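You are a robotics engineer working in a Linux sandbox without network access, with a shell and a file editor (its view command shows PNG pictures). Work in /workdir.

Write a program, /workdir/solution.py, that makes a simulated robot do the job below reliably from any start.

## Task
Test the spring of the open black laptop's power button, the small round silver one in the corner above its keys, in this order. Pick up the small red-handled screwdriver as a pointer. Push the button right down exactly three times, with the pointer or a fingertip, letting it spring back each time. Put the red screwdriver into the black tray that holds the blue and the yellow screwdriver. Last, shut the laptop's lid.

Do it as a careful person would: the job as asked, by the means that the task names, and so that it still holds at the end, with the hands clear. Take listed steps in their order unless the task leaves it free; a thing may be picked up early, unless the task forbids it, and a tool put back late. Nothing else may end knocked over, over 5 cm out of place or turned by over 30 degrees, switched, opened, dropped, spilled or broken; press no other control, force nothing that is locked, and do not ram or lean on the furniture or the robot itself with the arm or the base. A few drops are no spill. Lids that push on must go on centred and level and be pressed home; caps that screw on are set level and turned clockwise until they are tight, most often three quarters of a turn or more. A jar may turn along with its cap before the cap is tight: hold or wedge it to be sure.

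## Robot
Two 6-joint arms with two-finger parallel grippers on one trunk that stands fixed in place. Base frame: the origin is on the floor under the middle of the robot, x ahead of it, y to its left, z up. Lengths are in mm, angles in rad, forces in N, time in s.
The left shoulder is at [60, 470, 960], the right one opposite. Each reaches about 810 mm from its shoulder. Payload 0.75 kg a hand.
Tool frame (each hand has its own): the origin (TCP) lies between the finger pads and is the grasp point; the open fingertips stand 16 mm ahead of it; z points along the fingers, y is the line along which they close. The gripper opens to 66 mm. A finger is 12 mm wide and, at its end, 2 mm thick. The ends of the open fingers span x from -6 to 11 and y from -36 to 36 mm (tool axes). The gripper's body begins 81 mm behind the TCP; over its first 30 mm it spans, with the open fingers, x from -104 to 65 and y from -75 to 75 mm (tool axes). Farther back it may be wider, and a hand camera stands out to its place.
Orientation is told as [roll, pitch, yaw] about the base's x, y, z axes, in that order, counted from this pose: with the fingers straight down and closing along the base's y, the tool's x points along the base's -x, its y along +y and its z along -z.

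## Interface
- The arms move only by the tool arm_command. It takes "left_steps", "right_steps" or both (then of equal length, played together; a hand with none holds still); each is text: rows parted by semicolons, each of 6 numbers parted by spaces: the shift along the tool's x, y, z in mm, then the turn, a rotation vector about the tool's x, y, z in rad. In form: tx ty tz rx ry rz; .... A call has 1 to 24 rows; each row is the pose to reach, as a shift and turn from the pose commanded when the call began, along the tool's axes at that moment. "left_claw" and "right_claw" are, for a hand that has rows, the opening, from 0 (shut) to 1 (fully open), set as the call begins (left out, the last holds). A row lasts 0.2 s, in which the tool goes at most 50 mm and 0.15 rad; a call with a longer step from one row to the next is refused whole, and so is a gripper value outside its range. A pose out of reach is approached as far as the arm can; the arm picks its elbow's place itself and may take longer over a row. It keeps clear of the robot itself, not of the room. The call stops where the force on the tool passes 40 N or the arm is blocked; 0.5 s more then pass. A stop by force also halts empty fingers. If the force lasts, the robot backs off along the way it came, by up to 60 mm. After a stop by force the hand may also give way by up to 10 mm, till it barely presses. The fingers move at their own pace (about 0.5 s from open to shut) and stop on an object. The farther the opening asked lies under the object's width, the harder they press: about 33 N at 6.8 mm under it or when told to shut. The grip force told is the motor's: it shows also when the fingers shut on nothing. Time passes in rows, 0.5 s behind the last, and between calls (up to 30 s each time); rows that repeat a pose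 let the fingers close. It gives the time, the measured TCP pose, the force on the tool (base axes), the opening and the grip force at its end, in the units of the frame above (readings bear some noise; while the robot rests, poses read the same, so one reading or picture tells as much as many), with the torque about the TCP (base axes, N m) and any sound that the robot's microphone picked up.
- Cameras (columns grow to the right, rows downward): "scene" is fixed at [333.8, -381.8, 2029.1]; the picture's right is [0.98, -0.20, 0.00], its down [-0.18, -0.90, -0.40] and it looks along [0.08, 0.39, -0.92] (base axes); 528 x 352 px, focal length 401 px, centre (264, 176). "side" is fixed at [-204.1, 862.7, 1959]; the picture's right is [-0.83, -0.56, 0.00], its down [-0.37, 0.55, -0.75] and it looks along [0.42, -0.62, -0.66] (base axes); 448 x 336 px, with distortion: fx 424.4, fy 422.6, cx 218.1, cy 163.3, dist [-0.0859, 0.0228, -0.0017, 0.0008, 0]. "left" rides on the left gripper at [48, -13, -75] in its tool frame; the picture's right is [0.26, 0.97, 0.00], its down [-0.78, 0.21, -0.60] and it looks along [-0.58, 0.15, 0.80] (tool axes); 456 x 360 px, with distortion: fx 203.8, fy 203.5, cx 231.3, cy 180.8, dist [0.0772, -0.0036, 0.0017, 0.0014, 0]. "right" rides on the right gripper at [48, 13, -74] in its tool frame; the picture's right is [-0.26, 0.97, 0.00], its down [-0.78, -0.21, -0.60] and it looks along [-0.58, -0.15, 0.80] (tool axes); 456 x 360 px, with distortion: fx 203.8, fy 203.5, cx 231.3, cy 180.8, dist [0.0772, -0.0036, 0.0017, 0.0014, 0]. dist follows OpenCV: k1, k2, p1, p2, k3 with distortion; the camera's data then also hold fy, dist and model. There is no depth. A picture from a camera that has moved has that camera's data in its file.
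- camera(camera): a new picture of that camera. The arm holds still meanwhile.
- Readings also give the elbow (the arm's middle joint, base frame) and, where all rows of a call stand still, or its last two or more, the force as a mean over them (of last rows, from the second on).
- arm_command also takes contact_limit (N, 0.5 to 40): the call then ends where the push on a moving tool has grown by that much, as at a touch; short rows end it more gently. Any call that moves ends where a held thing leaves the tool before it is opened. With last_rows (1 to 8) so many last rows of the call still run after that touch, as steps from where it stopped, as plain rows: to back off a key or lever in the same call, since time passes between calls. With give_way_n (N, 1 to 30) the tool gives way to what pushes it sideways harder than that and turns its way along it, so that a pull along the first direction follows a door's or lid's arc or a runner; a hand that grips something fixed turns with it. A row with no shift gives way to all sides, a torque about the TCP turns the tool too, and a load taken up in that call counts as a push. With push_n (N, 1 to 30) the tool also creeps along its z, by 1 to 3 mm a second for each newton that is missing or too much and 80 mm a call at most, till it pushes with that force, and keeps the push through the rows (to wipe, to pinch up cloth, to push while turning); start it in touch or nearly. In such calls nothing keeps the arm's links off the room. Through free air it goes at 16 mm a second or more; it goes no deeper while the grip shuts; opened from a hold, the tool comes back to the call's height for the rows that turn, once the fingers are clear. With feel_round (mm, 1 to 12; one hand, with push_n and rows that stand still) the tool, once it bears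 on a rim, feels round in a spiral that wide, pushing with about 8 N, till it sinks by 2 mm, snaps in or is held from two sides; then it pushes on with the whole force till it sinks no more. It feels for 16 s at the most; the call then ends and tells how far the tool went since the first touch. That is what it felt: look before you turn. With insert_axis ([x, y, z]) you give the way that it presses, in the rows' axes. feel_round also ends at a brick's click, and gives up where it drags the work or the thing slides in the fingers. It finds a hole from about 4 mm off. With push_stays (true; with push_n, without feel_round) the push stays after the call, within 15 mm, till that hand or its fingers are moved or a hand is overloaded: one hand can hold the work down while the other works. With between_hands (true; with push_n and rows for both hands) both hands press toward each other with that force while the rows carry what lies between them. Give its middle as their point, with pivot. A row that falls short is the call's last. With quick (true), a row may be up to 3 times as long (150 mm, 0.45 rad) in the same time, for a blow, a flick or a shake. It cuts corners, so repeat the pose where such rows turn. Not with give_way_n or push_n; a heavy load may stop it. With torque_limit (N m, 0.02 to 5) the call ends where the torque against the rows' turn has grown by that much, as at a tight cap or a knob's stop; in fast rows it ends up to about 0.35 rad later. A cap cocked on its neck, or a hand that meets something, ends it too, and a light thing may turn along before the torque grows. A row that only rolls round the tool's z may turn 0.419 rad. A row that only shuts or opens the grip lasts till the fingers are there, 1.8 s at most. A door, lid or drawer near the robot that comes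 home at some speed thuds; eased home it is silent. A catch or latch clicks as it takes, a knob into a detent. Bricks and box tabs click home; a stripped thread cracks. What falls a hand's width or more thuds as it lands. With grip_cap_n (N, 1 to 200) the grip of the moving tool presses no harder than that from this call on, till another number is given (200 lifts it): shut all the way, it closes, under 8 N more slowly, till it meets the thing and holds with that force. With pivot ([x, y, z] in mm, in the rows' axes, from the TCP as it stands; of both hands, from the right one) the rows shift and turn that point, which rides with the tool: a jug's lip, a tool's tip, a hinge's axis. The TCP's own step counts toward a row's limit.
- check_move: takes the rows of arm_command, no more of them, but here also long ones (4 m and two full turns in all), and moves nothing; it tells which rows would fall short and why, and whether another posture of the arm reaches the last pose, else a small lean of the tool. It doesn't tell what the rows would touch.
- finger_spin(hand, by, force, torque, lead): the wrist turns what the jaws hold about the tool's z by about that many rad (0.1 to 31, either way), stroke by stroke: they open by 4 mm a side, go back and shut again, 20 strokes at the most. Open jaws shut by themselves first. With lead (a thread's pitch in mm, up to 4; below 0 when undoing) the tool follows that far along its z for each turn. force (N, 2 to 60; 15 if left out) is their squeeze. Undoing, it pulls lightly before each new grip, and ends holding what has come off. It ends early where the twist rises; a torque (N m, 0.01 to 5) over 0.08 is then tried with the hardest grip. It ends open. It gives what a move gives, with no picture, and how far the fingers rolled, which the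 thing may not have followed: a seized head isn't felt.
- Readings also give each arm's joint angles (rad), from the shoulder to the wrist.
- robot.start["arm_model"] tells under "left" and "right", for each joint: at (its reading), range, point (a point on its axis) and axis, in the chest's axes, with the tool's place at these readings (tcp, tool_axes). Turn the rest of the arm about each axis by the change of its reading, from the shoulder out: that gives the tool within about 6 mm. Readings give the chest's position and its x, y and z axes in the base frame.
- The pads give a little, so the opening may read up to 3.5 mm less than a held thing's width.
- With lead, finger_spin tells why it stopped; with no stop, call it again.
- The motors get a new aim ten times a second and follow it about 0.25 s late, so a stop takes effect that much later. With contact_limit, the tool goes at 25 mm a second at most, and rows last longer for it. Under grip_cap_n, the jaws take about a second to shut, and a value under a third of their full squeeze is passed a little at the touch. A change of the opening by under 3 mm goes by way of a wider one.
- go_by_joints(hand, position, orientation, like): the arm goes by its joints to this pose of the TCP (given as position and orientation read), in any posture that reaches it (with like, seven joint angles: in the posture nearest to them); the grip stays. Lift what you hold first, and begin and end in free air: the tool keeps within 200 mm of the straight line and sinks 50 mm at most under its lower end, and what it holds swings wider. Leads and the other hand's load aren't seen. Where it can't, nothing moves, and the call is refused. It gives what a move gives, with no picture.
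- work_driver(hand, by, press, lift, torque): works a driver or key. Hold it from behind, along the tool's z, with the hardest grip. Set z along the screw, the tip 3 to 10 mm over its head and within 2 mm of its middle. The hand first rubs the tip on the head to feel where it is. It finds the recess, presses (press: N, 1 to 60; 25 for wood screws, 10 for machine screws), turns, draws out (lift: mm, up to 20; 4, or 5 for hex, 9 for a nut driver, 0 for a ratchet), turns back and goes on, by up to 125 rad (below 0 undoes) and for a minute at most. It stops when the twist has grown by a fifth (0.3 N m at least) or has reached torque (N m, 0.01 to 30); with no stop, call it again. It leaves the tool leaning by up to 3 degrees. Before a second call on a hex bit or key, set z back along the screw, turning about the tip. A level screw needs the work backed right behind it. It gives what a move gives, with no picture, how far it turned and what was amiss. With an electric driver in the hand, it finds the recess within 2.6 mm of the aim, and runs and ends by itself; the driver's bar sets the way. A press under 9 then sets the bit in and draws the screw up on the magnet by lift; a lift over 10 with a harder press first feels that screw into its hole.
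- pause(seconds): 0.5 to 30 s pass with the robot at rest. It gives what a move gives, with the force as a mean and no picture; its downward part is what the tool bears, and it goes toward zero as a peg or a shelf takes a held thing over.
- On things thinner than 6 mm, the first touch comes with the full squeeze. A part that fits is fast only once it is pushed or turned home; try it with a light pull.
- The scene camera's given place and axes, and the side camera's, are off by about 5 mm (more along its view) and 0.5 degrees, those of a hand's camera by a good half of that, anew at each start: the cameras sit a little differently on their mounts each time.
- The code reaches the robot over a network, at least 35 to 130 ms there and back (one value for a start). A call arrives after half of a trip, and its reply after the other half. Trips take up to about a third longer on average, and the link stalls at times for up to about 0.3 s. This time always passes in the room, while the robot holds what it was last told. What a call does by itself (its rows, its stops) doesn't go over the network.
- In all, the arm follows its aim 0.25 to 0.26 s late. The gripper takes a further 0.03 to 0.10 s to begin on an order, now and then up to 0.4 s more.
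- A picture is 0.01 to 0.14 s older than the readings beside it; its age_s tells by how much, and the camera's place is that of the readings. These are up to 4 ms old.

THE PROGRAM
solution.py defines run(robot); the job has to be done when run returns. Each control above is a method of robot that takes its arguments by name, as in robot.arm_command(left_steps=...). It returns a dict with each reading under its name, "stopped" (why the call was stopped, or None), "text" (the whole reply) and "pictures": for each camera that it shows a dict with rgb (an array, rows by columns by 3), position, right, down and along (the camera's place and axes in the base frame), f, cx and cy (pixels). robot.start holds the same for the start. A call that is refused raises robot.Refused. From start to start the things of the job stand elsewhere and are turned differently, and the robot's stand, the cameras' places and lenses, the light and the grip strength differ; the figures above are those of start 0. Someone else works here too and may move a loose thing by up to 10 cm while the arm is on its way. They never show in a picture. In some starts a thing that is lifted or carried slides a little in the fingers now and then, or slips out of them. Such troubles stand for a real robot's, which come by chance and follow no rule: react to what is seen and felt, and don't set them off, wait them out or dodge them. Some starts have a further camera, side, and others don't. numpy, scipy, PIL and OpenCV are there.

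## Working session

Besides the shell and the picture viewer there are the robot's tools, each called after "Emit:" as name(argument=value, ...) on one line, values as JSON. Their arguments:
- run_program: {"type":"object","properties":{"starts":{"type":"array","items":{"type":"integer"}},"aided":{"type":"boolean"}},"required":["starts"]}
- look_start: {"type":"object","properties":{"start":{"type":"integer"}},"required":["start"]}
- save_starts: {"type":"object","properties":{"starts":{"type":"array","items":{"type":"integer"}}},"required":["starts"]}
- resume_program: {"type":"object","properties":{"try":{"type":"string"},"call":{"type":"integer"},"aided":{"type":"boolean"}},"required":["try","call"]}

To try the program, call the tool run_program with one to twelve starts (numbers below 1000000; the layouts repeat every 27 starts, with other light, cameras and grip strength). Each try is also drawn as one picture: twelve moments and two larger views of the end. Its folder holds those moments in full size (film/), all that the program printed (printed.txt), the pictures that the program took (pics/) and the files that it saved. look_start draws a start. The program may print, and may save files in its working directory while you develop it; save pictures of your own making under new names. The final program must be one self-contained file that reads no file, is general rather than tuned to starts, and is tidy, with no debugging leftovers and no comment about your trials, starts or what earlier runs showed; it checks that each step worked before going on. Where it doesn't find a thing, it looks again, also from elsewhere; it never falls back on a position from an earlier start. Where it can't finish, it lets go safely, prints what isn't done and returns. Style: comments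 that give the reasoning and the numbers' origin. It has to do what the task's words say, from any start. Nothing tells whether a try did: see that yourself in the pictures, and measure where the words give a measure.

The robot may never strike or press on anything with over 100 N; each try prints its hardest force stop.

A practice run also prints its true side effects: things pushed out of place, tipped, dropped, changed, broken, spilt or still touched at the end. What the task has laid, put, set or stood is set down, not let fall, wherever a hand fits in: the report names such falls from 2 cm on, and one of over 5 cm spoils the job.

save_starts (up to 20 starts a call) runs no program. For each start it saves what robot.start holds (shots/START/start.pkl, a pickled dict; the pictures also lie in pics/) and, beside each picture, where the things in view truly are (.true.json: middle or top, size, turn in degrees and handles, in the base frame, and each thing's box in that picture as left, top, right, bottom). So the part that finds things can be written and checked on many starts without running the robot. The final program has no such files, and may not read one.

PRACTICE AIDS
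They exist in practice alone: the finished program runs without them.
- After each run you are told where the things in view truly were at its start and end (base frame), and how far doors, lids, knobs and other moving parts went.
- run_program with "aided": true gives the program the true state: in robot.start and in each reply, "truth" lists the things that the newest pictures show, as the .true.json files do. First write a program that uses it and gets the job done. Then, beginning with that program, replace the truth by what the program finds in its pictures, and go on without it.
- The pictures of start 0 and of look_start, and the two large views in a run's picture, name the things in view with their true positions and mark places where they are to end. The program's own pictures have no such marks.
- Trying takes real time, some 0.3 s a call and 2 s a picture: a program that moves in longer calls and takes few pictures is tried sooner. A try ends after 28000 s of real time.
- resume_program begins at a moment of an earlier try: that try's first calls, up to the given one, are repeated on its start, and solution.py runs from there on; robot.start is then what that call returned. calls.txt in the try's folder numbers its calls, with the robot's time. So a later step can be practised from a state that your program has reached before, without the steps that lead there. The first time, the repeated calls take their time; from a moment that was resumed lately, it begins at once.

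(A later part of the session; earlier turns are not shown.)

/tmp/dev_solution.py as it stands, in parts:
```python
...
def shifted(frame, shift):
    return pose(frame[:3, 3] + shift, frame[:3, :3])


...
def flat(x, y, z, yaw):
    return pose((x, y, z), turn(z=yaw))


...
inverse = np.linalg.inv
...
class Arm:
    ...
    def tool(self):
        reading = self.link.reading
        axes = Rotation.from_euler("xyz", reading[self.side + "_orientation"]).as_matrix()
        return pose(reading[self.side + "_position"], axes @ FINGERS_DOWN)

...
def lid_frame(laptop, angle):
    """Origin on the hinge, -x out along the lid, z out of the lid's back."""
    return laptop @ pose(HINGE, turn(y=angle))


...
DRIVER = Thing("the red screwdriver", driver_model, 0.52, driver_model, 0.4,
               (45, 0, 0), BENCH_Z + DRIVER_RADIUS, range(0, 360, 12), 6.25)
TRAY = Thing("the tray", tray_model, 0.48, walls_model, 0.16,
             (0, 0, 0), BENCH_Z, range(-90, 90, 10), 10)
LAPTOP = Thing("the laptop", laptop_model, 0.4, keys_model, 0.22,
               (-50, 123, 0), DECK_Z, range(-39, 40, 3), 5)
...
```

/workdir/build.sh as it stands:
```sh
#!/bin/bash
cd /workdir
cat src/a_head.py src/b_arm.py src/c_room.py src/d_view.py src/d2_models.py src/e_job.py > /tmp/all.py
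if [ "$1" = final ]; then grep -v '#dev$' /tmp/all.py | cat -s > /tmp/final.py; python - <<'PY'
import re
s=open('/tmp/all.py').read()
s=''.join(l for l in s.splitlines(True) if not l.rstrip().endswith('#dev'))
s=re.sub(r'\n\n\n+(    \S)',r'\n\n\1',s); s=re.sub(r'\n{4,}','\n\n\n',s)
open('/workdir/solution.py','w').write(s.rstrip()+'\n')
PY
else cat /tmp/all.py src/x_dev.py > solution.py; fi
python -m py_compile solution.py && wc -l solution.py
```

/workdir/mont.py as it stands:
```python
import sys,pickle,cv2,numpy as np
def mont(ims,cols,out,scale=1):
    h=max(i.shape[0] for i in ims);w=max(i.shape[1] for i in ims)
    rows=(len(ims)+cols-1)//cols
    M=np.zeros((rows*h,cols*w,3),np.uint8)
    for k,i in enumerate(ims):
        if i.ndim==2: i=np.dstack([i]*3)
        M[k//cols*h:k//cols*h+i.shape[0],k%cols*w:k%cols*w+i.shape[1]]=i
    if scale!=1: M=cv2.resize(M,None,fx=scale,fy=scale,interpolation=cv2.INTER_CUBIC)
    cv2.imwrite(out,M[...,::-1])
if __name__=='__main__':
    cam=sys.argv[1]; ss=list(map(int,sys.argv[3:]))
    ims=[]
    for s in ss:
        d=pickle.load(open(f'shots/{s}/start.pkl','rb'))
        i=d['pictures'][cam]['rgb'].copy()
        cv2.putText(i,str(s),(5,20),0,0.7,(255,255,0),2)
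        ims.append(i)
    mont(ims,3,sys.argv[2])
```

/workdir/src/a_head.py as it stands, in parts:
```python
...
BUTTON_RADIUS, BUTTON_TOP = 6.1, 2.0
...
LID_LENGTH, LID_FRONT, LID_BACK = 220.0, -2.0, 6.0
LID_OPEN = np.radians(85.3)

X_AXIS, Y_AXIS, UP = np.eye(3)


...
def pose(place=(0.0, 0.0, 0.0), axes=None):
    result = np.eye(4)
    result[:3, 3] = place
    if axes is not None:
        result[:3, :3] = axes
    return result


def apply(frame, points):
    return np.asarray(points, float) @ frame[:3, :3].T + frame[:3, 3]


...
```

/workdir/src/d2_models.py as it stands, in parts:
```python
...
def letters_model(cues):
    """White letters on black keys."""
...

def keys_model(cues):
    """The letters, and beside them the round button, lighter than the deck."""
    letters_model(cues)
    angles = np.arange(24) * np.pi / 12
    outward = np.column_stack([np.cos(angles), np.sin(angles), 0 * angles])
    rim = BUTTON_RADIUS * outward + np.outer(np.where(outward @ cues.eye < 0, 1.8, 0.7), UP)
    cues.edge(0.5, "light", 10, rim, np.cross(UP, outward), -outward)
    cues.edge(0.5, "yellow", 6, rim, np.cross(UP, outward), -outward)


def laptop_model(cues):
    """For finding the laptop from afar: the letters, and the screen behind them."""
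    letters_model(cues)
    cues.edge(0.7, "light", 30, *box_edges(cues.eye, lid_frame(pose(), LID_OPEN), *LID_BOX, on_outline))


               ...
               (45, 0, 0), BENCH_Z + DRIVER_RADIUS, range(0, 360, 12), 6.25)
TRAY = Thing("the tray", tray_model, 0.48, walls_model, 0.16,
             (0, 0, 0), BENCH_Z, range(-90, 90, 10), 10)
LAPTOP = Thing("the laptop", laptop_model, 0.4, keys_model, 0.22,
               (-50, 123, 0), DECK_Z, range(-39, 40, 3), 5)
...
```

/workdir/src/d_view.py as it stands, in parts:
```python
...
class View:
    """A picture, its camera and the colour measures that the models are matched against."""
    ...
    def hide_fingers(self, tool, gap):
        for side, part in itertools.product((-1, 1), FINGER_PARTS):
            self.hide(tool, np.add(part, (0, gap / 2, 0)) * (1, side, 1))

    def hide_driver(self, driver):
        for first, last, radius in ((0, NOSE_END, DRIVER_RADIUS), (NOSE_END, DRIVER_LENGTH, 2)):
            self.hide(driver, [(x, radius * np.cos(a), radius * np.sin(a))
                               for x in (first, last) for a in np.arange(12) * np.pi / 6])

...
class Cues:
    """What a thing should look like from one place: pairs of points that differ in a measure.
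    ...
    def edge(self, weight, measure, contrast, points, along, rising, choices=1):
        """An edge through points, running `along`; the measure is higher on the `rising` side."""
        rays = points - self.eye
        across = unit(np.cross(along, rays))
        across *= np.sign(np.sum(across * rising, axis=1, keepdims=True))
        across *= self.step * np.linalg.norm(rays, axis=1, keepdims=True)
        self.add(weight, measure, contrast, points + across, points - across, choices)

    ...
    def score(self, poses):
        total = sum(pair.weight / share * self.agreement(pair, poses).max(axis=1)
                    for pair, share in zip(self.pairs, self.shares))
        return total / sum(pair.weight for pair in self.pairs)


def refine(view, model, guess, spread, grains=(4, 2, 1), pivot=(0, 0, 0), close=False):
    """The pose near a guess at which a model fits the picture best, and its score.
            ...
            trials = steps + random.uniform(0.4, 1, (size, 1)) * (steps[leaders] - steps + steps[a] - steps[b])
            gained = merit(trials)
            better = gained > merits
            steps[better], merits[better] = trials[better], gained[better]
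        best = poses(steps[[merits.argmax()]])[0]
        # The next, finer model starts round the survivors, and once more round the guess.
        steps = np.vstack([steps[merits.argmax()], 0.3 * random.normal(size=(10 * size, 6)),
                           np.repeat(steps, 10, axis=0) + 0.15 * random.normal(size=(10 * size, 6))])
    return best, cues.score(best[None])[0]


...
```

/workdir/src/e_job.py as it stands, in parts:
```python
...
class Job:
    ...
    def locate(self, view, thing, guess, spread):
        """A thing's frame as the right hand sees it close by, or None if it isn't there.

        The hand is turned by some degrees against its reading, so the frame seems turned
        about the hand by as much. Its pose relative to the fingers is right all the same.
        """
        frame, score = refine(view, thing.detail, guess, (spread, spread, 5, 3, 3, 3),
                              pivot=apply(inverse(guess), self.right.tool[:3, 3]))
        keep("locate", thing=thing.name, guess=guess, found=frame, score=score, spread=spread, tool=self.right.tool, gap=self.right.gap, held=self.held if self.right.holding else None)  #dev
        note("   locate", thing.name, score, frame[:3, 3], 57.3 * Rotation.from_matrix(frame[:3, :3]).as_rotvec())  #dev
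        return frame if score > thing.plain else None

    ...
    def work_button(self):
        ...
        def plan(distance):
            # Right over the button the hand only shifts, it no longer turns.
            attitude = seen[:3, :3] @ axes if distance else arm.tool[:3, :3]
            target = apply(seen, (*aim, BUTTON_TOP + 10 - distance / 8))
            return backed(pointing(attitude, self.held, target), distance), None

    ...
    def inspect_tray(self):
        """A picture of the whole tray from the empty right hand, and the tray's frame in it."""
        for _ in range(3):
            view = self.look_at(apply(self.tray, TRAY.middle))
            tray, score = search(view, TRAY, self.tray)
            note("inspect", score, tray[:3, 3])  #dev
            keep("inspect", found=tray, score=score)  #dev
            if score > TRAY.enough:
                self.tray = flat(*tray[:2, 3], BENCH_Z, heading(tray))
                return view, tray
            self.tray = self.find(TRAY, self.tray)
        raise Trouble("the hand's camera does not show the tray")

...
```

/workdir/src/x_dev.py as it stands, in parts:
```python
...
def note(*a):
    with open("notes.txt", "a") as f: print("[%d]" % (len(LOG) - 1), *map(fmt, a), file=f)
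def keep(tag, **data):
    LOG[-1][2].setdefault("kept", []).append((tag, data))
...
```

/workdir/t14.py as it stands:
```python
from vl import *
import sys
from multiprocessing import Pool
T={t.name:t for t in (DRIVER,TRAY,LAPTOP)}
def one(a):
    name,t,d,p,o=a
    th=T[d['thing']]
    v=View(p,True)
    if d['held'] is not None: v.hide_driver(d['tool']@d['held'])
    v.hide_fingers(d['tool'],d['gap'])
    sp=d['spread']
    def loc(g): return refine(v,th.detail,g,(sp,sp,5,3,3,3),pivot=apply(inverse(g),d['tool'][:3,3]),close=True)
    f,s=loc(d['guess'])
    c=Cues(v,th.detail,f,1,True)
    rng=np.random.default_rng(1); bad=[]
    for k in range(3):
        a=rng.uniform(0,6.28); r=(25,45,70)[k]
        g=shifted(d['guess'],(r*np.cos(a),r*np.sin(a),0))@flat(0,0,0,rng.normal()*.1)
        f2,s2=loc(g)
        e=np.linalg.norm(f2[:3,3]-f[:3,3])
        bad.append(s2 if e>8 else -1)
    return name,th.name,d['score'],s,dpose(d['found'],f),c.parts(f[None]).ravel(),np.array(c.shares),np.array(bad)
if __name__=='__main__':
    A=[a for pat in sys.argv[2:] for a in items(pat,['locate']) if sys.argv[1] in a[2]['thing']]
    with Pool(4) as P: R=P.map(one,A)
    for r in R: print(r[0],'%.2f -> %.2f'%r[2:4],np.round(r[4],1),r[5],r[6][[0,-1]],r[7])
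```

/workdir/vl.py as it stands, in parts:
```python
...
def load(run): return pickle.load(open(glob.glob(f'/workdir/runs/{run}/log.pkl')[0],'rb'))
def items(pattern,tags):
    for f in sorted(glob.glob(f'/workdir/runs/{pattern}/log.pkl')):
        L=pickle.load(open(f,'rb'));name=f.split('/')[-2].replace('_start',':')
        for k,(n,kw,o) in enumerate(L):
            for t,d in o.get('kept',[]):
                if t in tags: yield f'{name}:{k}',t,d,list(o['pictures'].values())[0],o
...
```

View /workdir/v/z.png

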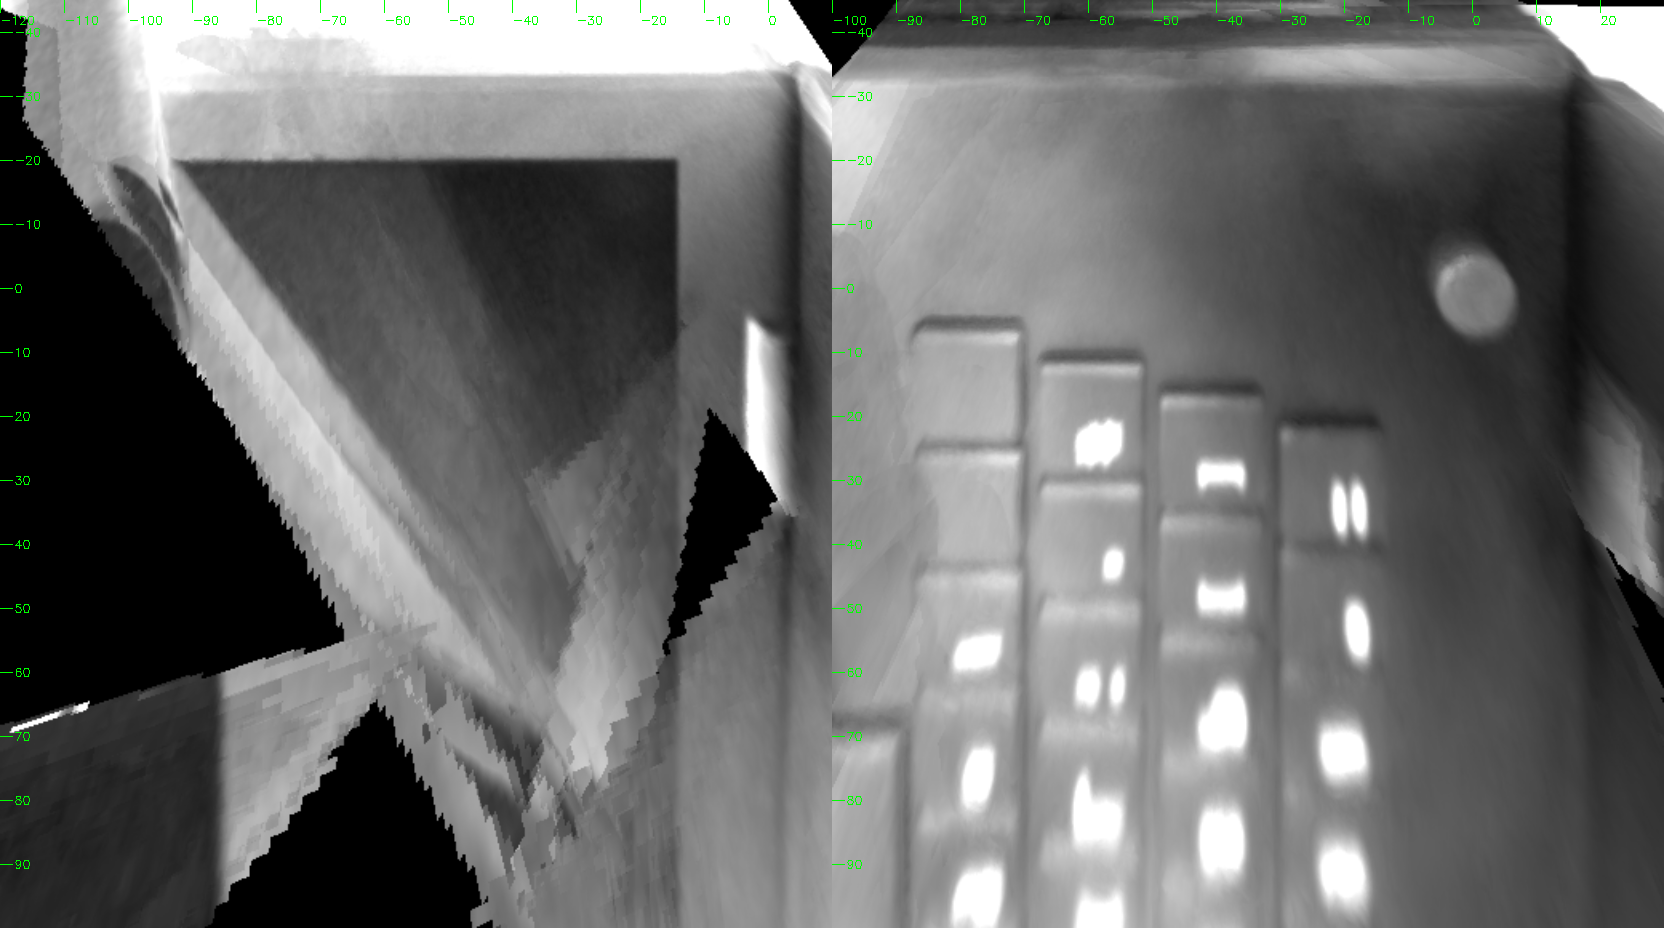

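```bash
cd /workdir; export OMP_NUM_THREADS=1 OPENBLAS_NUM_THREADS=1; python - <<'E'
p='src/d2_models.py'; s=open(p).read()
old=s[s.index("def keys_model(cues):"):s.index("def laptop_model(cues):")]
new='''def corner_model(cues):
    """The round button, lighter than the deck, and what lies round it.

    The letters repeat every 19 mm; the keyboard's dark right edge and the screen's corner
    tell which of them is which.
    """
    letters_model(cues)
    angles = np.arange(24) * np.pi / 12
    outward = np.column_stack([np.cos(angles), np.sin(angles), 0 * angles])
    rim = BUTTON_RADIUS * outward + np.outer(np.where(outward @ cues.eye < 0, 1.8, 0.7), UP)
    cues.edge(1.5, "light", 10, rim, np.cross(UP, outward), -outward)
    cues.edge(0.5, "yellow", 6, rim, np.cross(UP, outward), -outward)
    key_edges = [(x - 19 * row, 21.9 - 5.1 * row, 1.2) for row in range(4) for x in (-28, -24, -20, -16)]
    cues.edge(0.5, "light", 10, np.array(key_edges), X_AXIS, Y_AXIS)
    lid = lid_frame(pose(), LID_OPEN)
    side = apply(lid, SCREEN_CORNER - np.outer(np.linspace(3, 60, 12), X_AXIS))
    foot = apply(lid, SCREEN_CORNER + np.outer(np.linspace(3, 30, 8), Y_AXIS))
    cues.edge(0.6, "light", 8, side, lid[:3, 0], -lid[:3, 1])
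    cues.edge(0.4, "light", 8, foot, lid[:3, 1], lid[:3, 0])


'''
s=s.replace(old,new).replace("0.4, keys_model, 0.22","0.4, corner_model, 0.3")
open(p,'w').write(s)
p='src/a_head.py'; s=open(p).read()
s=s.replace("LID_OPEN = np.radians(85.3)\n","LID_OPEN = np.radians(85.3)\n# In the lid's frame, see lid_frame().\nSCREEN_CORNER = np.array([-14.2, -20.2, LID_FRONT])\n")
open(p,'w').write(s)
E
sed -i 's/Pool(4) as P: R=P.map(one,A)/contextlib.nullcontext(): R=list(map(one,A))/; s/r\[6\]\[\[0,-1\]\],//' t14.py; time python t14.py laptop '018*' | cut -c1-150
```

```text
018:0:27 0.44 -> 0.53 [-1.1 -2.4  1.2 -0.2 -0.2 -0.5] [0.39 0.34 0.77 0.38 0.37 0.67 0.54] [-1.    0.37 -1.  ]
018:0:29 0.16 -> 0.29 [-2.7 22.3  6.1 -0.3  0.4  0.2] [0.2  0.2  0.71 0.35 0.44 0.67 0.53] [0.25 0.26 0.26]
018:0:35 0.48 -> 0.56 [ 0.   0.4 -0.2 -0.   0.1  0. ] [0.47 0.4  0.78 0.39 0.41 0.69 0.62] [-1 -1 -1]
018:0:37 0.27 -> 0.50 [-0.1 -0.2  0.1 -0.2 -0.  -0.4] [0.24 0.22 0.73 0.36 0.43 0.67 0.62] [-1.    0.23 -1.  ]
018:0:39 0.27 -> 0.50 [-0.2 -0.6  0.3 -0.1  0.  -0. ] [0.21 0.19 0.77 0.38 0.62 0.7  0.65] [-1.   -1.    0.26]
018:0:41 0.23 -> 0.46 [ 0.8  1.5 -0.7  0.5  0.3  1.2] [0.18 0.17 0.72 0.32 0.48 0.71 0.64] [-1.    0.25  0.18]
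018:0:43 0.20 -> 0.42 [ 0.8  1.6 -0.4 -1.7  1.5  1.9] [0.1  0.09 0.73 0.3  0.44 0.64 0.63] [0.18 0.21 0.15]
018:0:48 0.49 -> 0.57 [ 0.2  0.5 -0.1 -0.1  0.2  0.1] [0.44 0.41 0.78 0.44 0.47 0.7  0.64] [-1.   -1.    0.21]
018:0:50 0.38 -> 0.51 [-0.2 -0.2  0.1 -0.1  0.1 -0.1] [0.3  0.29 0.78 0.39 0.5  0.65 0.59] [-1 -1 -1]
018:0:52 0.30 -> 0.51 [ 0.1  0.1  0.  -0.1  0.1  0.1] [0.25 0.22 0.77 0.41 0.63 0.7  0.63] [-1.   -1.    0.24]
018:0:54 0.25 -> 0.49 [-0.  -0.3  0.2 -0.2  0.1 -0.1] [0.19 0.18 0.77 0.34 0.56 0.74 0.7 ] [-1.    0.26  0.17]
018:0:56 0.20 -> 0.42 [ 0.1 -0.2  0.6 -2.9  1.5 -0.2] [0.11 0.09 0.7  0.27 0.48 0.68 0.64] [0.17 0.2  0.14]
018:0:61 0.51 -> 0.60 [-0.1  0.   0.  -0.1  0.2 -0. ] [0.47 0.44 0.81 0.42 0.51 0.71 0.66] [-1.   -1.    0.19]
018:0:63 0.37 -> 0.51 [ 0.3  0.7 -0.3  0.1  0.   0.1] [0.3  0.28 0.77 0.38 0.49 0.67 0.59] [-1 -1 -1]
018:0:65 0.30 -> 0.51 [-0.3 -0.5  0.3 -0.2 -0.  -0.3] [0.24 0.22 0.78 0.4  0.64 0.7  0.64] [-1.   -1.    0.22]
018:0:67 0.24 -> 0.47 [0.  0.  0.  0.1 0.3 1.1] [0.2  0.18 0.75 0.33 0.5  0.71 0.65] [-1.    0.23  0.18]
018:0:69 0.21 -> 0.43 [ 0.6  0.8  0.  -2.6  1.6  0.1] [0.1  0.09 0.75 0.32 0.42 0.65 0.65] [0.16 0.21 0.15]
018:16:29 0.53 -> 0.61 [ 0.   0.2 -0.  -0.  -0.1  0. ] [0.54 0.42 0.8  0.44 0.5  0.73 0.69] [-1.  -1.   0.3]
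018:16:31 0.43 -> 0.58 [ 0.1  0.3 -0.2  0.1  0.   0.1] [0.48 0.4  0.81 0.41 0.52 0.69 0.62] [-1.   -1.    0.26]
018:16:33 0.38 -> 0.60 [ 0.2  0.2 -0.2 -0.   0.2  0. ] [0.46 0.42 0.79 0.41 0.64 0.71 0.63] [-1.   -1.    0.21]
018:16:35 0.31 -> 0.58 [ 0.1  0.2 -0.1  0.   0.   0.1] [0.41 0.4  0.75 0.3  0.7  0.74 0.63] [-1.    0.28  0.2 ]
018:16:37 0.27 -> 0.56 [ 0.3  1.1 -0.5  0.1  0.3  0.3] [0.39 0.35 0.71 0.32 0.79 0.76 0.63] [0.21 0.32 0.19]
018:16:42 0.29 -> 0.57 [ 0.1  0.4 -0.1 -0.2  0.2  0. ] [0.42 0.36 0.7  0.35 0.79 0.8  0.69] [0.21 0.22 0.2 ]
018:16:47 0.36 -> 0.61 [ 0.7  1.6 -0.5 -0.1  0.4  0.7] [0.46 0.43 0.76 0.37 0.78 0.78 0.7 ] [0.24 0.23 0.21]
018:3:30 0.46 -> 0.53 [-1.1 -1.   0.6 -0.1 -0.2 -0.4] [0.46 0.32 0.77 0.35 0.4  0.65 0.55] [-1.    0.26  0.26]
018:3:32 0.32 -> 0.48 [-0.7 -1.3  0.6 -0.3  0.1 -0.3] [0.23 0.22 0.77 0.36 0.36 0.68 0.59] [-1.  -1.   0.3]
018:3:34 0.29 -> 0.47 [-0.4 -0.9  0.4 -0.3  0.2 -0. ] [0.18 0.17 0.76 0.38 0.57 0.68 0.6 ] [-1.    0.28  0.23]
018:3:36 0.26 -> 0.47 [-0.2 -0.7  0.3  0.1 -0.2 -0.3] [0.16 0.14 0.76 0.36 0.45 0.73 0.61] [-1.    0.24  0.25]
018:3:38 0.22 -> 0.42 [ 0.3  0.2 -0.2  1.   0.2  1.9] [0.1  0.09 0.71 0.32 0.5  0.68 0.61] [-1.    0.23  0.19]
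018:3:44 0.51 -> 0.58 [-0.1  0.4 -0.1 -0.  -0.  -0.1] [0.51 0.4  0.8  0.42 0.4  0.68 0.63] [-1 -1 -1]
018:3:46 0.42 -> 0.51 [-0.   0.1 -0.   0.  -0.  -0. ] [0.45 0.26 0.75 0.36 0.46 0.6  0.53] [-1 -1 -1]
018:3:48 0.39 -> 0.51 [ 0.6  0.9 -0.4  0.1  0.1  0.3] [0.37 0.24 0.74 0.35 0.58 0.54 0.56] [-1.    0.29  0.2 ]
018:3:50 0.37 -> 0.49 [-0.1 -0.8  0.2 -0.  -0.1 -0.1] [0.35 0.26 0.69 0.33 0.7  0.56 0.54] [-1.    0.25  0.25]
018:3:52 0.30 -> 0.45 [ 0.6  1.1 -0.2  0.  -0.   0.5] [0.25 0.21 0.64 0.24 0.75 0.61 0.47] [0.17 0.22 0.18]
018:3:57 0.30 -> 0.45 [ 0.   0.1  0.1 -0.  -0.2  0.1] [0.23 0.21 0.64 0.27 0.72 0.64 0.48] [0.16 0.2  0.25]
018:3:61 0.31 -> 0.46 [ 0.1 -0.6  0.2 -0.  -0.   0.1] [0.23 0.21 0.68 0.26 0.72 0.63 0.49] [0.2  0.2  0.22]
018:5:27 0.47 -> 0.56 [ 0.2 -0.1 -0.1 -0.1  0.4  0. ] [0.47 0.36 0.76 0.37 0.43 0.67 0.62] [-1 -1 -1]
018:5:29 0.46 -> 0.57 [ 0.2  0.2 -0.1 -0.   0.2  0.1] [0.47 0.36 0.76 0.36 0.5  0.67 0.63] [-1 -1 -1]
018:5:31 0.45 -> 0.54 [ 0.2 -0.2  0.1 -0.   0.1  0.1] [0.49 0.37 0.66 0.31 0.62 0.67 0.61] [-1.    0.27  0.19]
018:5:33 0.46 -> 0.56 [ 0.7  1.  -0.4  0.1  0.1  0.3] [0.52 0.39 0.64 0.3  0.74 0.71 0.65] [-1.    0.22  0.21]
018:5:35 0.47 -> 0.56 [-0.2 -0.4  0.2 -0.  -0.  -0.1] [0.55 0.4  0.62 0.28 0.77 0.7  0.56] [0.22 0.25 0.2 ]
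018:5:39 0.46 -> 0.55 [-0.1 -0.1  0.1  0.  -0.1 -0. ] [0.54 0.39 0.63 0.25 0.76 0.68 0.53] [0.19 0.23 0.19]
018:5:43 0.47 -> 0.55 [ 0.1  0.1 -0.1  0.   0.1  0.1] [0.55 0.4  0.64 0.26 0.77 0.68 0.52] [0.16 0.22 0.2 ]
018:9:26 0.34 -> 0.52 [-1.  -1.   0.7 -0.4  0.2 -0.5] [0.41 0.36 0.75 0.39 0.29 0.68 0.57] [-1.  -1.   0.3]
018:9:28 0.43 -> 0.48 [ 0.9  1.3 -0.7  0.1  0.2  0.3] [0.45 0.28 0.73 0.38 0.37 0.59 0.26] [ 0.21 -1.    0.23]
018:9:30 0.42 -> 0.51 [-0.  -0.4  0.1 -0.   0.1  0. ] [0.47 0.31 0.66 0.3  0.55 0.5  0.53] [-1.    0.26  0.18]
018:9:32 0.44 -> 0.52 [ 0.3  0.2 -0.1 -0.   0.2  0.2] [0.48 0.34 0.68 0.3  0.65 0.59 0.54] [-1.    0.25  0.21]
018:9:34 0.40 -> 0.48 [ 1.1  1.3 -0.6  0.1  0.5  0.8] [0.4  0.32 0.62 0.28 0.68 0.58 0.37] [0.2  0.19 0.27]
018:9:39 0.41 -> 0.51 [-0.4 -0.4  0.3 -0.1 -0.1 -0.3] [0.41 0.33 0.65 0.31 0.71 0.64 0.49] [0.19 0.17 0.19]
018:9:43 0.40 -> 0.49 [-0.2 -0.4  0.2 -0.1  0.  -0.1] [0.42 0.33 0.62 0.28 0.66 0.58 0.51] [0.23 0.16 0.22]
real	1m40.666s
user	1m42.887s
sys	0m15.698s
```

```bash
cd /workdir; export OMP_NUM_THREADS=1 OPENBLAS_NUM_THREADS=1; python - <<'E'
p='src/d_view.py'; s=open(p).read()
s=s.replace("    return best, cues.score(best[None])[0]","    return best, Cues(view, model, best, grains[-1], close).score(best[None])[0]")
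open(p,'w').write(s)
E
python t14.py tray '018*' | cut -c1-150;  python t14.py red '018*' | cut -c1-150
```

```text
018:0:11 0.57 -> 0.57 [-0.   0.1 -0.   0.   0.  -0. ] [0.66 0.26 0.71] [-1 -1 -1]
018:16:55 0.32 -> 0.55 [ 0.   0.1 -0.1  0.1 -0.  -0. ] [0.44 0.61 0.7 ] [-1 -1 -1]
018:16:57 0.26 -> 0.48 [-0.   0.   0.  -0.1 -0.  -0. ] [0.45 0.43 0.61] [ 0.43 -1.    0.37]
018:16:59 0.23 -> 0.52 [-0. -0.  0. -0.  0.  0.] [0.54 0.33 0.67] [0.38 0.32 0.26]
018:16:63 0.19 -> 0.54 [-0.  -0.1  0.   0.1  0.   0.1] [0.51 0.45 0.69] [0.36 0.25 0.22]
018:3:69 0.29 -> 0.51 [-0.  -0.1  0.1 -0.2 -0.   0.1] [0.4  0.6  0.65] [-1 -1 -1]
018:3:71 0.21 -> 0.39 [ 0.   0.1  0.   0.1 -0.  -0. ] [0.29 0.52 0.47] [-1.   -1.    0.08]
018:3:73 0.22 -> 0.47 [-0.1  0.1  0.  -0.  -0.  -0.1] [0.43 0.42 0.58] [-1.   -1.    0.25]
018:3:77 0.17 -> 0.48 [-0.  -0.   0.1 -0.1  0.   0. ] [0.45 0.32 0.69] [-1.    0.3   0.34]
018:5:10 0.22 -> 0.54 [-0.1  0.1  0.3  0.3 -0.1  0.1] [0.52 0.3  0.81] [-1 -1 -1]
018:5:51 0.30 -> 0.54 [-0.   0.   0.   0.2 -0.1  0.1] [0.43 0.61 0.71] [-1 -1 -1]
018:5:53 0.24 -> 0.51 [ 1.7  0.1 -2.7  0.1 -2.2 -0.2] [0.43 0.55 0.65] [-1.   -1.    0.16]
018:5:55 0.22 -> 0.48 [ 0.1 -0.3 -0.1  0.6 -0.   0.3] [0.45 0.35 0.68] [0.4  0.24 0.25]
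018:5:60 0.20 -> 0.56 [ 0.   0.1  0.1 -0.  -0.   0. ] [0.52 0.47 0.72] [0.38 0.3  0.23]
018:9:51 0.28 -> 0.47 [-0.   0.2 -0.1  0.4  0.1 -0. ] [0.34 0.55 0.64] [-1 -1 -1]
018:9:53 0.23 -> 0.54 [-0.1 -0.1  0.1 -0.3 -0.   0. ] [0.46 0.61 0.65] [ 0.48 -1.    0.48]
018:9:55 0.23 -> 0.46 [-0.  -0.   0.1 -0.2  0.   0. ] [0.39 0.47 0.58] [ 0.38 -1.    0.15]
018:9:57 0.19 -> 0.44 [-0. -0.  0. -0.  0.  0.] [0.47 0.28 0.54] [0.31 0.22 0.22]
018:9:63 0.16 -> 0.45 [-0.1  0.1 -0.1  0.3  0.  -0.2] [0.46 0.37 0.51] [0.24 0.21 0.23]
018:0:11 0.67 -> 0.67 [-0.  -0.  -0.1 -0.1  0.   0. ] [0.66 0.67 0.66 0.77 0.79 0.6 ] [-1 -1 -1]
018:0:13 0.60 -> 0.60 [-0.1  0.1  0.5  0.2  0.3 -0. ] [0.58 0.61 0.64 0.67 0.74 0.52] [-1 -1 -1]
018:0:15 0.56 -> 0.56 [-0.   0.1  0.1 -0.1  0.1 -0.1] [0.52 0.57 0.62 0.59 0.68 0.51] [-1 -1 -1]
018:16:14 0.71 -> 0.71 [ 0.1 -0.  -0.5  0.1 -0.2 -0. ] [0.69 0.67 0.69 0.78 0.81 0.67] [-1 -1 -1]
018:16:16 0.65 -> 0.65 [ 0.1 -0.  -0.4  0.2 -0.2 -0. ] [0.62 0.62 0.67 0.71 0.75 0.61] [-1.    0.11 -1.  ]
018:16:18 0.60 -> 0.60 [ 0.1 -0.  -0.2  0.2 -0.   0. ] [0.56 0.56 0.65 0.65 0.73 0.57] [-1.    0.18  0.37]
018:26:10 0.69 -> 0.69 [-0.1  0.   0.3 -0.3  0.3  0. ] [0.67 0.66 0.69 0.76 0.78 0.64] [-1 -1 -1]
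018:26:12 0.10 -> 0.09 [ 2.7 -1.7 -6.4 -4.1  0.6  3.2] [0.02 0.01 0.03 0.36 0.   0.18] [-1.    0.12  0.12]
018:3:11 0.66 -> 0.66 [ 0.1  0.  -0.2 -0.1  0.   0. ] [0.65 0.64 0.67 0.76 0.78 0.57] [-1 -1 -1]
018:3:13 0.61 -> 0.61 [-0.1  0.   0.3 -0.1  0.1 -0. ] [0.58 0.56 0.66 0.7  0.75 0.52] [-1.  -1.   0.1]
018:3:15 0.55 -> 0.55 [-0.1 -0.   0.2  0.1  0.   0. ] [0.52 0.5  0.64 0.67 0.71 0.43] [-1.   -1.    0.12]
018:5:10 0.68 -> 0.68 [ 0.  -0.1  0.2  0.   0.1  0. ] [0.67 0.64 0.7  0.75 0.79 0.6 ] [-1.   -1.    0.24]
018:5:12 0.61 -> 0.61 [-0.  -0.   0.  -0.   0.1  0. ] [0.6  0.6  0.69 0.66 0.71 0.53] [-1.   -1.    0.23]
018:5:14 0.59 -> 0.59 [-0.   0.  -0.  -0.  -0.1 -0. ] [0.57 0.58 0.69 0.59 0.67 0.54] [-1.   -1.    0.19]
018:9:11 0.59 -> 0.59 [ 0.  -0.  -0.3 -0.  -0.2  0. ] [0.58 0.56 0.61 0.69 0.74 0.47] [-1 -1 -1]
018:9:13 0.54 -> 0.54 [ 0.1 -0.  -0.2 -0.   0.1  0.1] [0.53 0.5  0.62 0.63 0.71 0.42] [-1.  -1.   0.1]
018:9:15 0.52 -> 0.52 [-0.1  0.1  0.3 -0.2  0.3 -0.1] [0.49 0.48 0.62 0.61 0.7  0.4 ] [-1.   -1.    0.25]
```

```bash
cd /workdir; export OMP_NUM_THREADS=1 OPENBLAS_NUM_THREADS=1; cat > t17.py <<'E'
from vl import *
T={t.name:t for t in (DRIVER,TRAY,LAPTOP)}
for name,t,d,p,o in items(sys.argv[2],['locate']):
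    if sys.argv[1] not in d['thing']: continue
    th=T[d['thing']]
    v=View(p,True)
    if d['held'] is not None: v.hide_driver(d['tool']@d['held'])
    v.hide_fingers(d['tool'],d['gap'])
    sp=d['spread']
    def loc(g,sp,gr,yaw=3): return refine(v,th.detail,g,(sp,sp,5,3,3,yaw),gr,pivot=apply(inverse(g),d['tool'][:3,3]),close=True)
    f,s=loc(d['guess'],sp,(4,2,1))
    rng=np.random.default_rng(2); out=[]; t0=time.time()
    for r in (0,25,35,50,70):
        a=rng.uniform(0,6.28)
        g=shifted(d['guess'],(r*np.cos(a),r*np.sin(a),0))@flat(0,0,0,rng.normal()*.1*(r>0))
        f1,s1=loc(g,sp,(4,2,1))
        f2,s2=loc(g,35,(12,6,3,1),6)
        out.append('%3.0f %.2f/%3.0f %.2f |'%(np.linalg.norm(f1[:3,3]-f[:3,3]),s1,np.linalg.norm(f2[:3,3]-f[:3,3]),s2))
    print(name.ljust(10),'%.2f'%s,*out,'%.1f'%((time.time()-t0)/5))
E
python t17.py tray '018*'
```

```text
018:0:11   0.57   0 0.57/  1 0.57 |   5 0.57/  3 0.56 |   0 0.57/  1 0.57 |   2 0.56/  0 0.57 |   2 0.57/  0 0.57 | 0.3
018:16:55  0.55   0 0.55/  3 0.55 |   0 0.55/  0 0.55 |   0 0.55/  0 0.55 |   5 0.47/  3 0.55 |   4 0.55/  3 0.55 | 0.4
018:16:57  0.48   0 0.48/  2 0.51 |   5 0.42/  6 0.43 |  11 0.43/  2 0.52 |  22 0.25/  6 0.42 |  31 0.38/  2 0.52 | 0.5
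018:16:59  0.52   0 0.52/  0 0.51 |   0 0.51/  0 0.52 |  11 0.37/  0 0.51 |  20 0.24/ 24 0.22 |  56 0.35/  0 0.52 | 0.6
018:16:63  0.54   0 0.54/  0 0.54 |   0 0.54/  0 0.53 |  19 0.24/  0 0.54 |  41 0.22/ 26 0.25 |  67 0.22/ 25 0.23 | 0.5
018:3:69   0.51   0 0.51/  0 0.52 |   4 0.50/  0 0.51 |   0 0.52/  0 0.52 |   6 0.50/  2 0.51 |   3 0.51/  2 0.51 | 0.4
018:3:71   0.39   0 0.39/  4 0.30 |   0 0.40/  4 0.32 |   6 0.48/  4 0.31 |   1 0.40/  4 0.30 |  44 0.21/  4 0.28 | 0.5
018:3:73   0.47   0 0.47/  1 0.45 |  22 0.18/  0 0.45 |   0 0.46/  1 0.45 |  48 0.23/  0 0.44 |  49 0.23/ 26 0.23 | 0.5
018:3:77   0.48   0 0.48/  0 0.48 |  28 0.24/  0 0.50 |   0 0.48/ 12 0.32 |  56 0.16/ 34 0.24 |  59 0.34/ 39 0.26 | 0.6
018:5:10   0.54   0 0.54/  0 0.54 |   4 0.52/  0 0.54 |  12 0.41/  0 0.54 |   5 0.51/  0 0.54 |  87 0.25/  0 0.54 | 0.4
018:5:51   0.54   0 0.54/  0 0.53 |   1 0.54/  0 0.53 |   1 0.54/  0 0.54 |   2 0.55/  0 0.54 |   2 0.55/  3 0.43 | 0.4
018:5:53   0.51   0 0.51/  0 0.50 |   3 0.40/  1 0.52 |   1 0.49/  8 0.46 |  30 0.39/  0 0.50 |  33 0.36/  3 0.42 | 0.5
018:5:55   0.48   0 0.48/  0 0.48 |   0 0.47/  0 0.45 |  10 0.39/  0 0.48 |  23 0.29/ 21 0.23 |  55 0.27/  0 0.45 | 0.5
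018:5:60   0.56   0 0.56/  0 0.56 |   0 0.56/  0 0.56 |  17 0.31/  0 0.57 |  35 0.30/ 37 0.36 |  68 0.22/ 24 0.28 | 0.5
018:9:51   0.47   0 0.47/  0 0.47 |   1 0.46/  0 0.47 |   0 0.47/  0 0.47 |   1 0.46/  0 0.47 |   1 0.47/  0 0.47 | 0.4
018:9:53   0.54   0 0.54/  2 0.55 |   2 0.55/  1 0.54 |  15 0.50/ 15 0.50 |   5 0.55/  2 0.55 |  42 0.49/ 16 0.49 | 0.4
018:9:55   0.46   0 0.46/  0 0.46 |   0 0.47/  0 0.46 |  12 0.38/  0 0.46 |  31 0.36/  0 0.46 |  32 0.35/  1 0.46 | 0.4
018:9:57   0.44   0 0.44/  0 0.45 |   0 0.44/  0 0.45 |  15 0.30/  1 0.43 |  22 0.29/ 19 0.28 |  47 0.29/  0 0.45 | 0.5
018:9:63   0.45   0 0.45/  0 0.45 |   7 0.28/  0 0.45 |  20 0.24/  1 0.45 |  40 0.32/ 21 0.22 |  70 0.19/  1 0.46 | 0.6
```

```bash
cd /workdir; export OMP_NUM_THREADS=1 OPENBLAS_NUM_THREADS=1; python - <<'E'
p='src/e_job.py'; s=open(p).read()
old=s[s.index("        frame, score = refine(view, thing.detail, guess, (spread"):s.index('        keep("locate"')]
new='''        pivot = apply(inverse(guess), self.right.tool[:3, 3])
        frame, score = refine(view, thing.detail, guess, (spread, spread, 5, 3, 3, 3), pivot=pivot, close=True)
        # Someone may have moved it since the last look; along an edge, that hardly spoils the fit.
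        moved = refine(view, thing.detail, guess, (35, 35, 5, 3, 3, 6), (12, 6, 3, 1), pivot, close=True)
        if moved[1] > score + 0.02:
            note("   wide fit", score, moved[1])  #dev
            frame, score = moved
'''
s=s.replace(old,new)
s=s.replace("BUTTON_TOP + 10 - distance / 8))","BUTTON_TOP + 10 - distance / 16))")
s=s.replace('''            attitude = seen[:3, :3] @ axes if distance else arm.tool[:3, :3]
''','''            attitude = seen[:3, :3] @ axes if distance else arm.tool[:3, :3]
            # On this line the button shows midway between the cap and the picture's edge.
''')
s=s.replace('''            if score > TRAY.enough:
                self.tray = flat''','''            if score > TRAY.plain:
                self.tray = flat''')
open(p,'w').write(s)
p='src/d2_models.py'; s=open(p).read()
s=s.replace("corner_model, 0.3,","corner_model, 0.36,").replace("walls_model, 0.16","walls_model, 0.37")
open(p,'w').write(s)
p='src/x_dev.py'; s=open(p).read()
open(p,'w').write(s)
E
./build.sh; cat > tr.py <<'E'
# true movements of things per call, from aided logs
import sys,glob,pickle,numpy as np
for f in sorted(glob.glob(f'/workdir/runs/{sys.argv[1]}/log.pkl')):
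    L=pickle.load(open(f,'rb')); known=[]; out=[]
    for k,(n,kw,o) in enumerate(L):
        if n not in('camera','start'): continue
        for t in o.get('truth') or []:
            if 'centre' not in t: continue
            c=np.array(t['centre']); same=[e for e in known if e['name']==t['name']]
            if t['name']=='precision screwdriver' and len(same)>=3 or t['name'] in('screwdriver tray','laptop lid') and same:
                e=min(same,key=lambda e:np.linalg.norm(e['c']-c)+(0 if not e.get('red') else 0))
                if t['name']=='precision screwdriver':
                    red=[e for e in same if e.get('red')]
                    if red and np.linalg.norm(e['c']-c)>15: e=red[0]
                d=c-e['c']
                if np.abs(d).max()>1.5 and not(e.get('red') and c[2]>895): out.append('%d:%s %s'%(k,'RED' if e.get('red') else t['name'].split()[-1][:6],np.round(d).astype(int))); e['c']=c
            elif not any(np.linalg.norm(e['c']-c)<15 for e in same): known.append(dict(name=t['name'],c=c,red=t['name']=='precision screwdriver' and c[2]<888.5))
    print(f.split('/')[-2],'; '.join(out))
E
cat t12.py | head -30
```

```text
1415 solution.py
from vl import *
ims=[]
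for name,t,d,p,o in items(sys.argv[1],['inspect']):
    v=View(p,True)
    ims.append(label(overlay(p,v,walls_model,d['found'],1),name+' %.2f'%d['score']))
L=load('016_start5')
for k in (12,20,41,50):
    ims.append(label(bright(L[k][2]['pictures']['right']),f'5:{k}'))
mont(ims[:16],4,'v/a.png')
```

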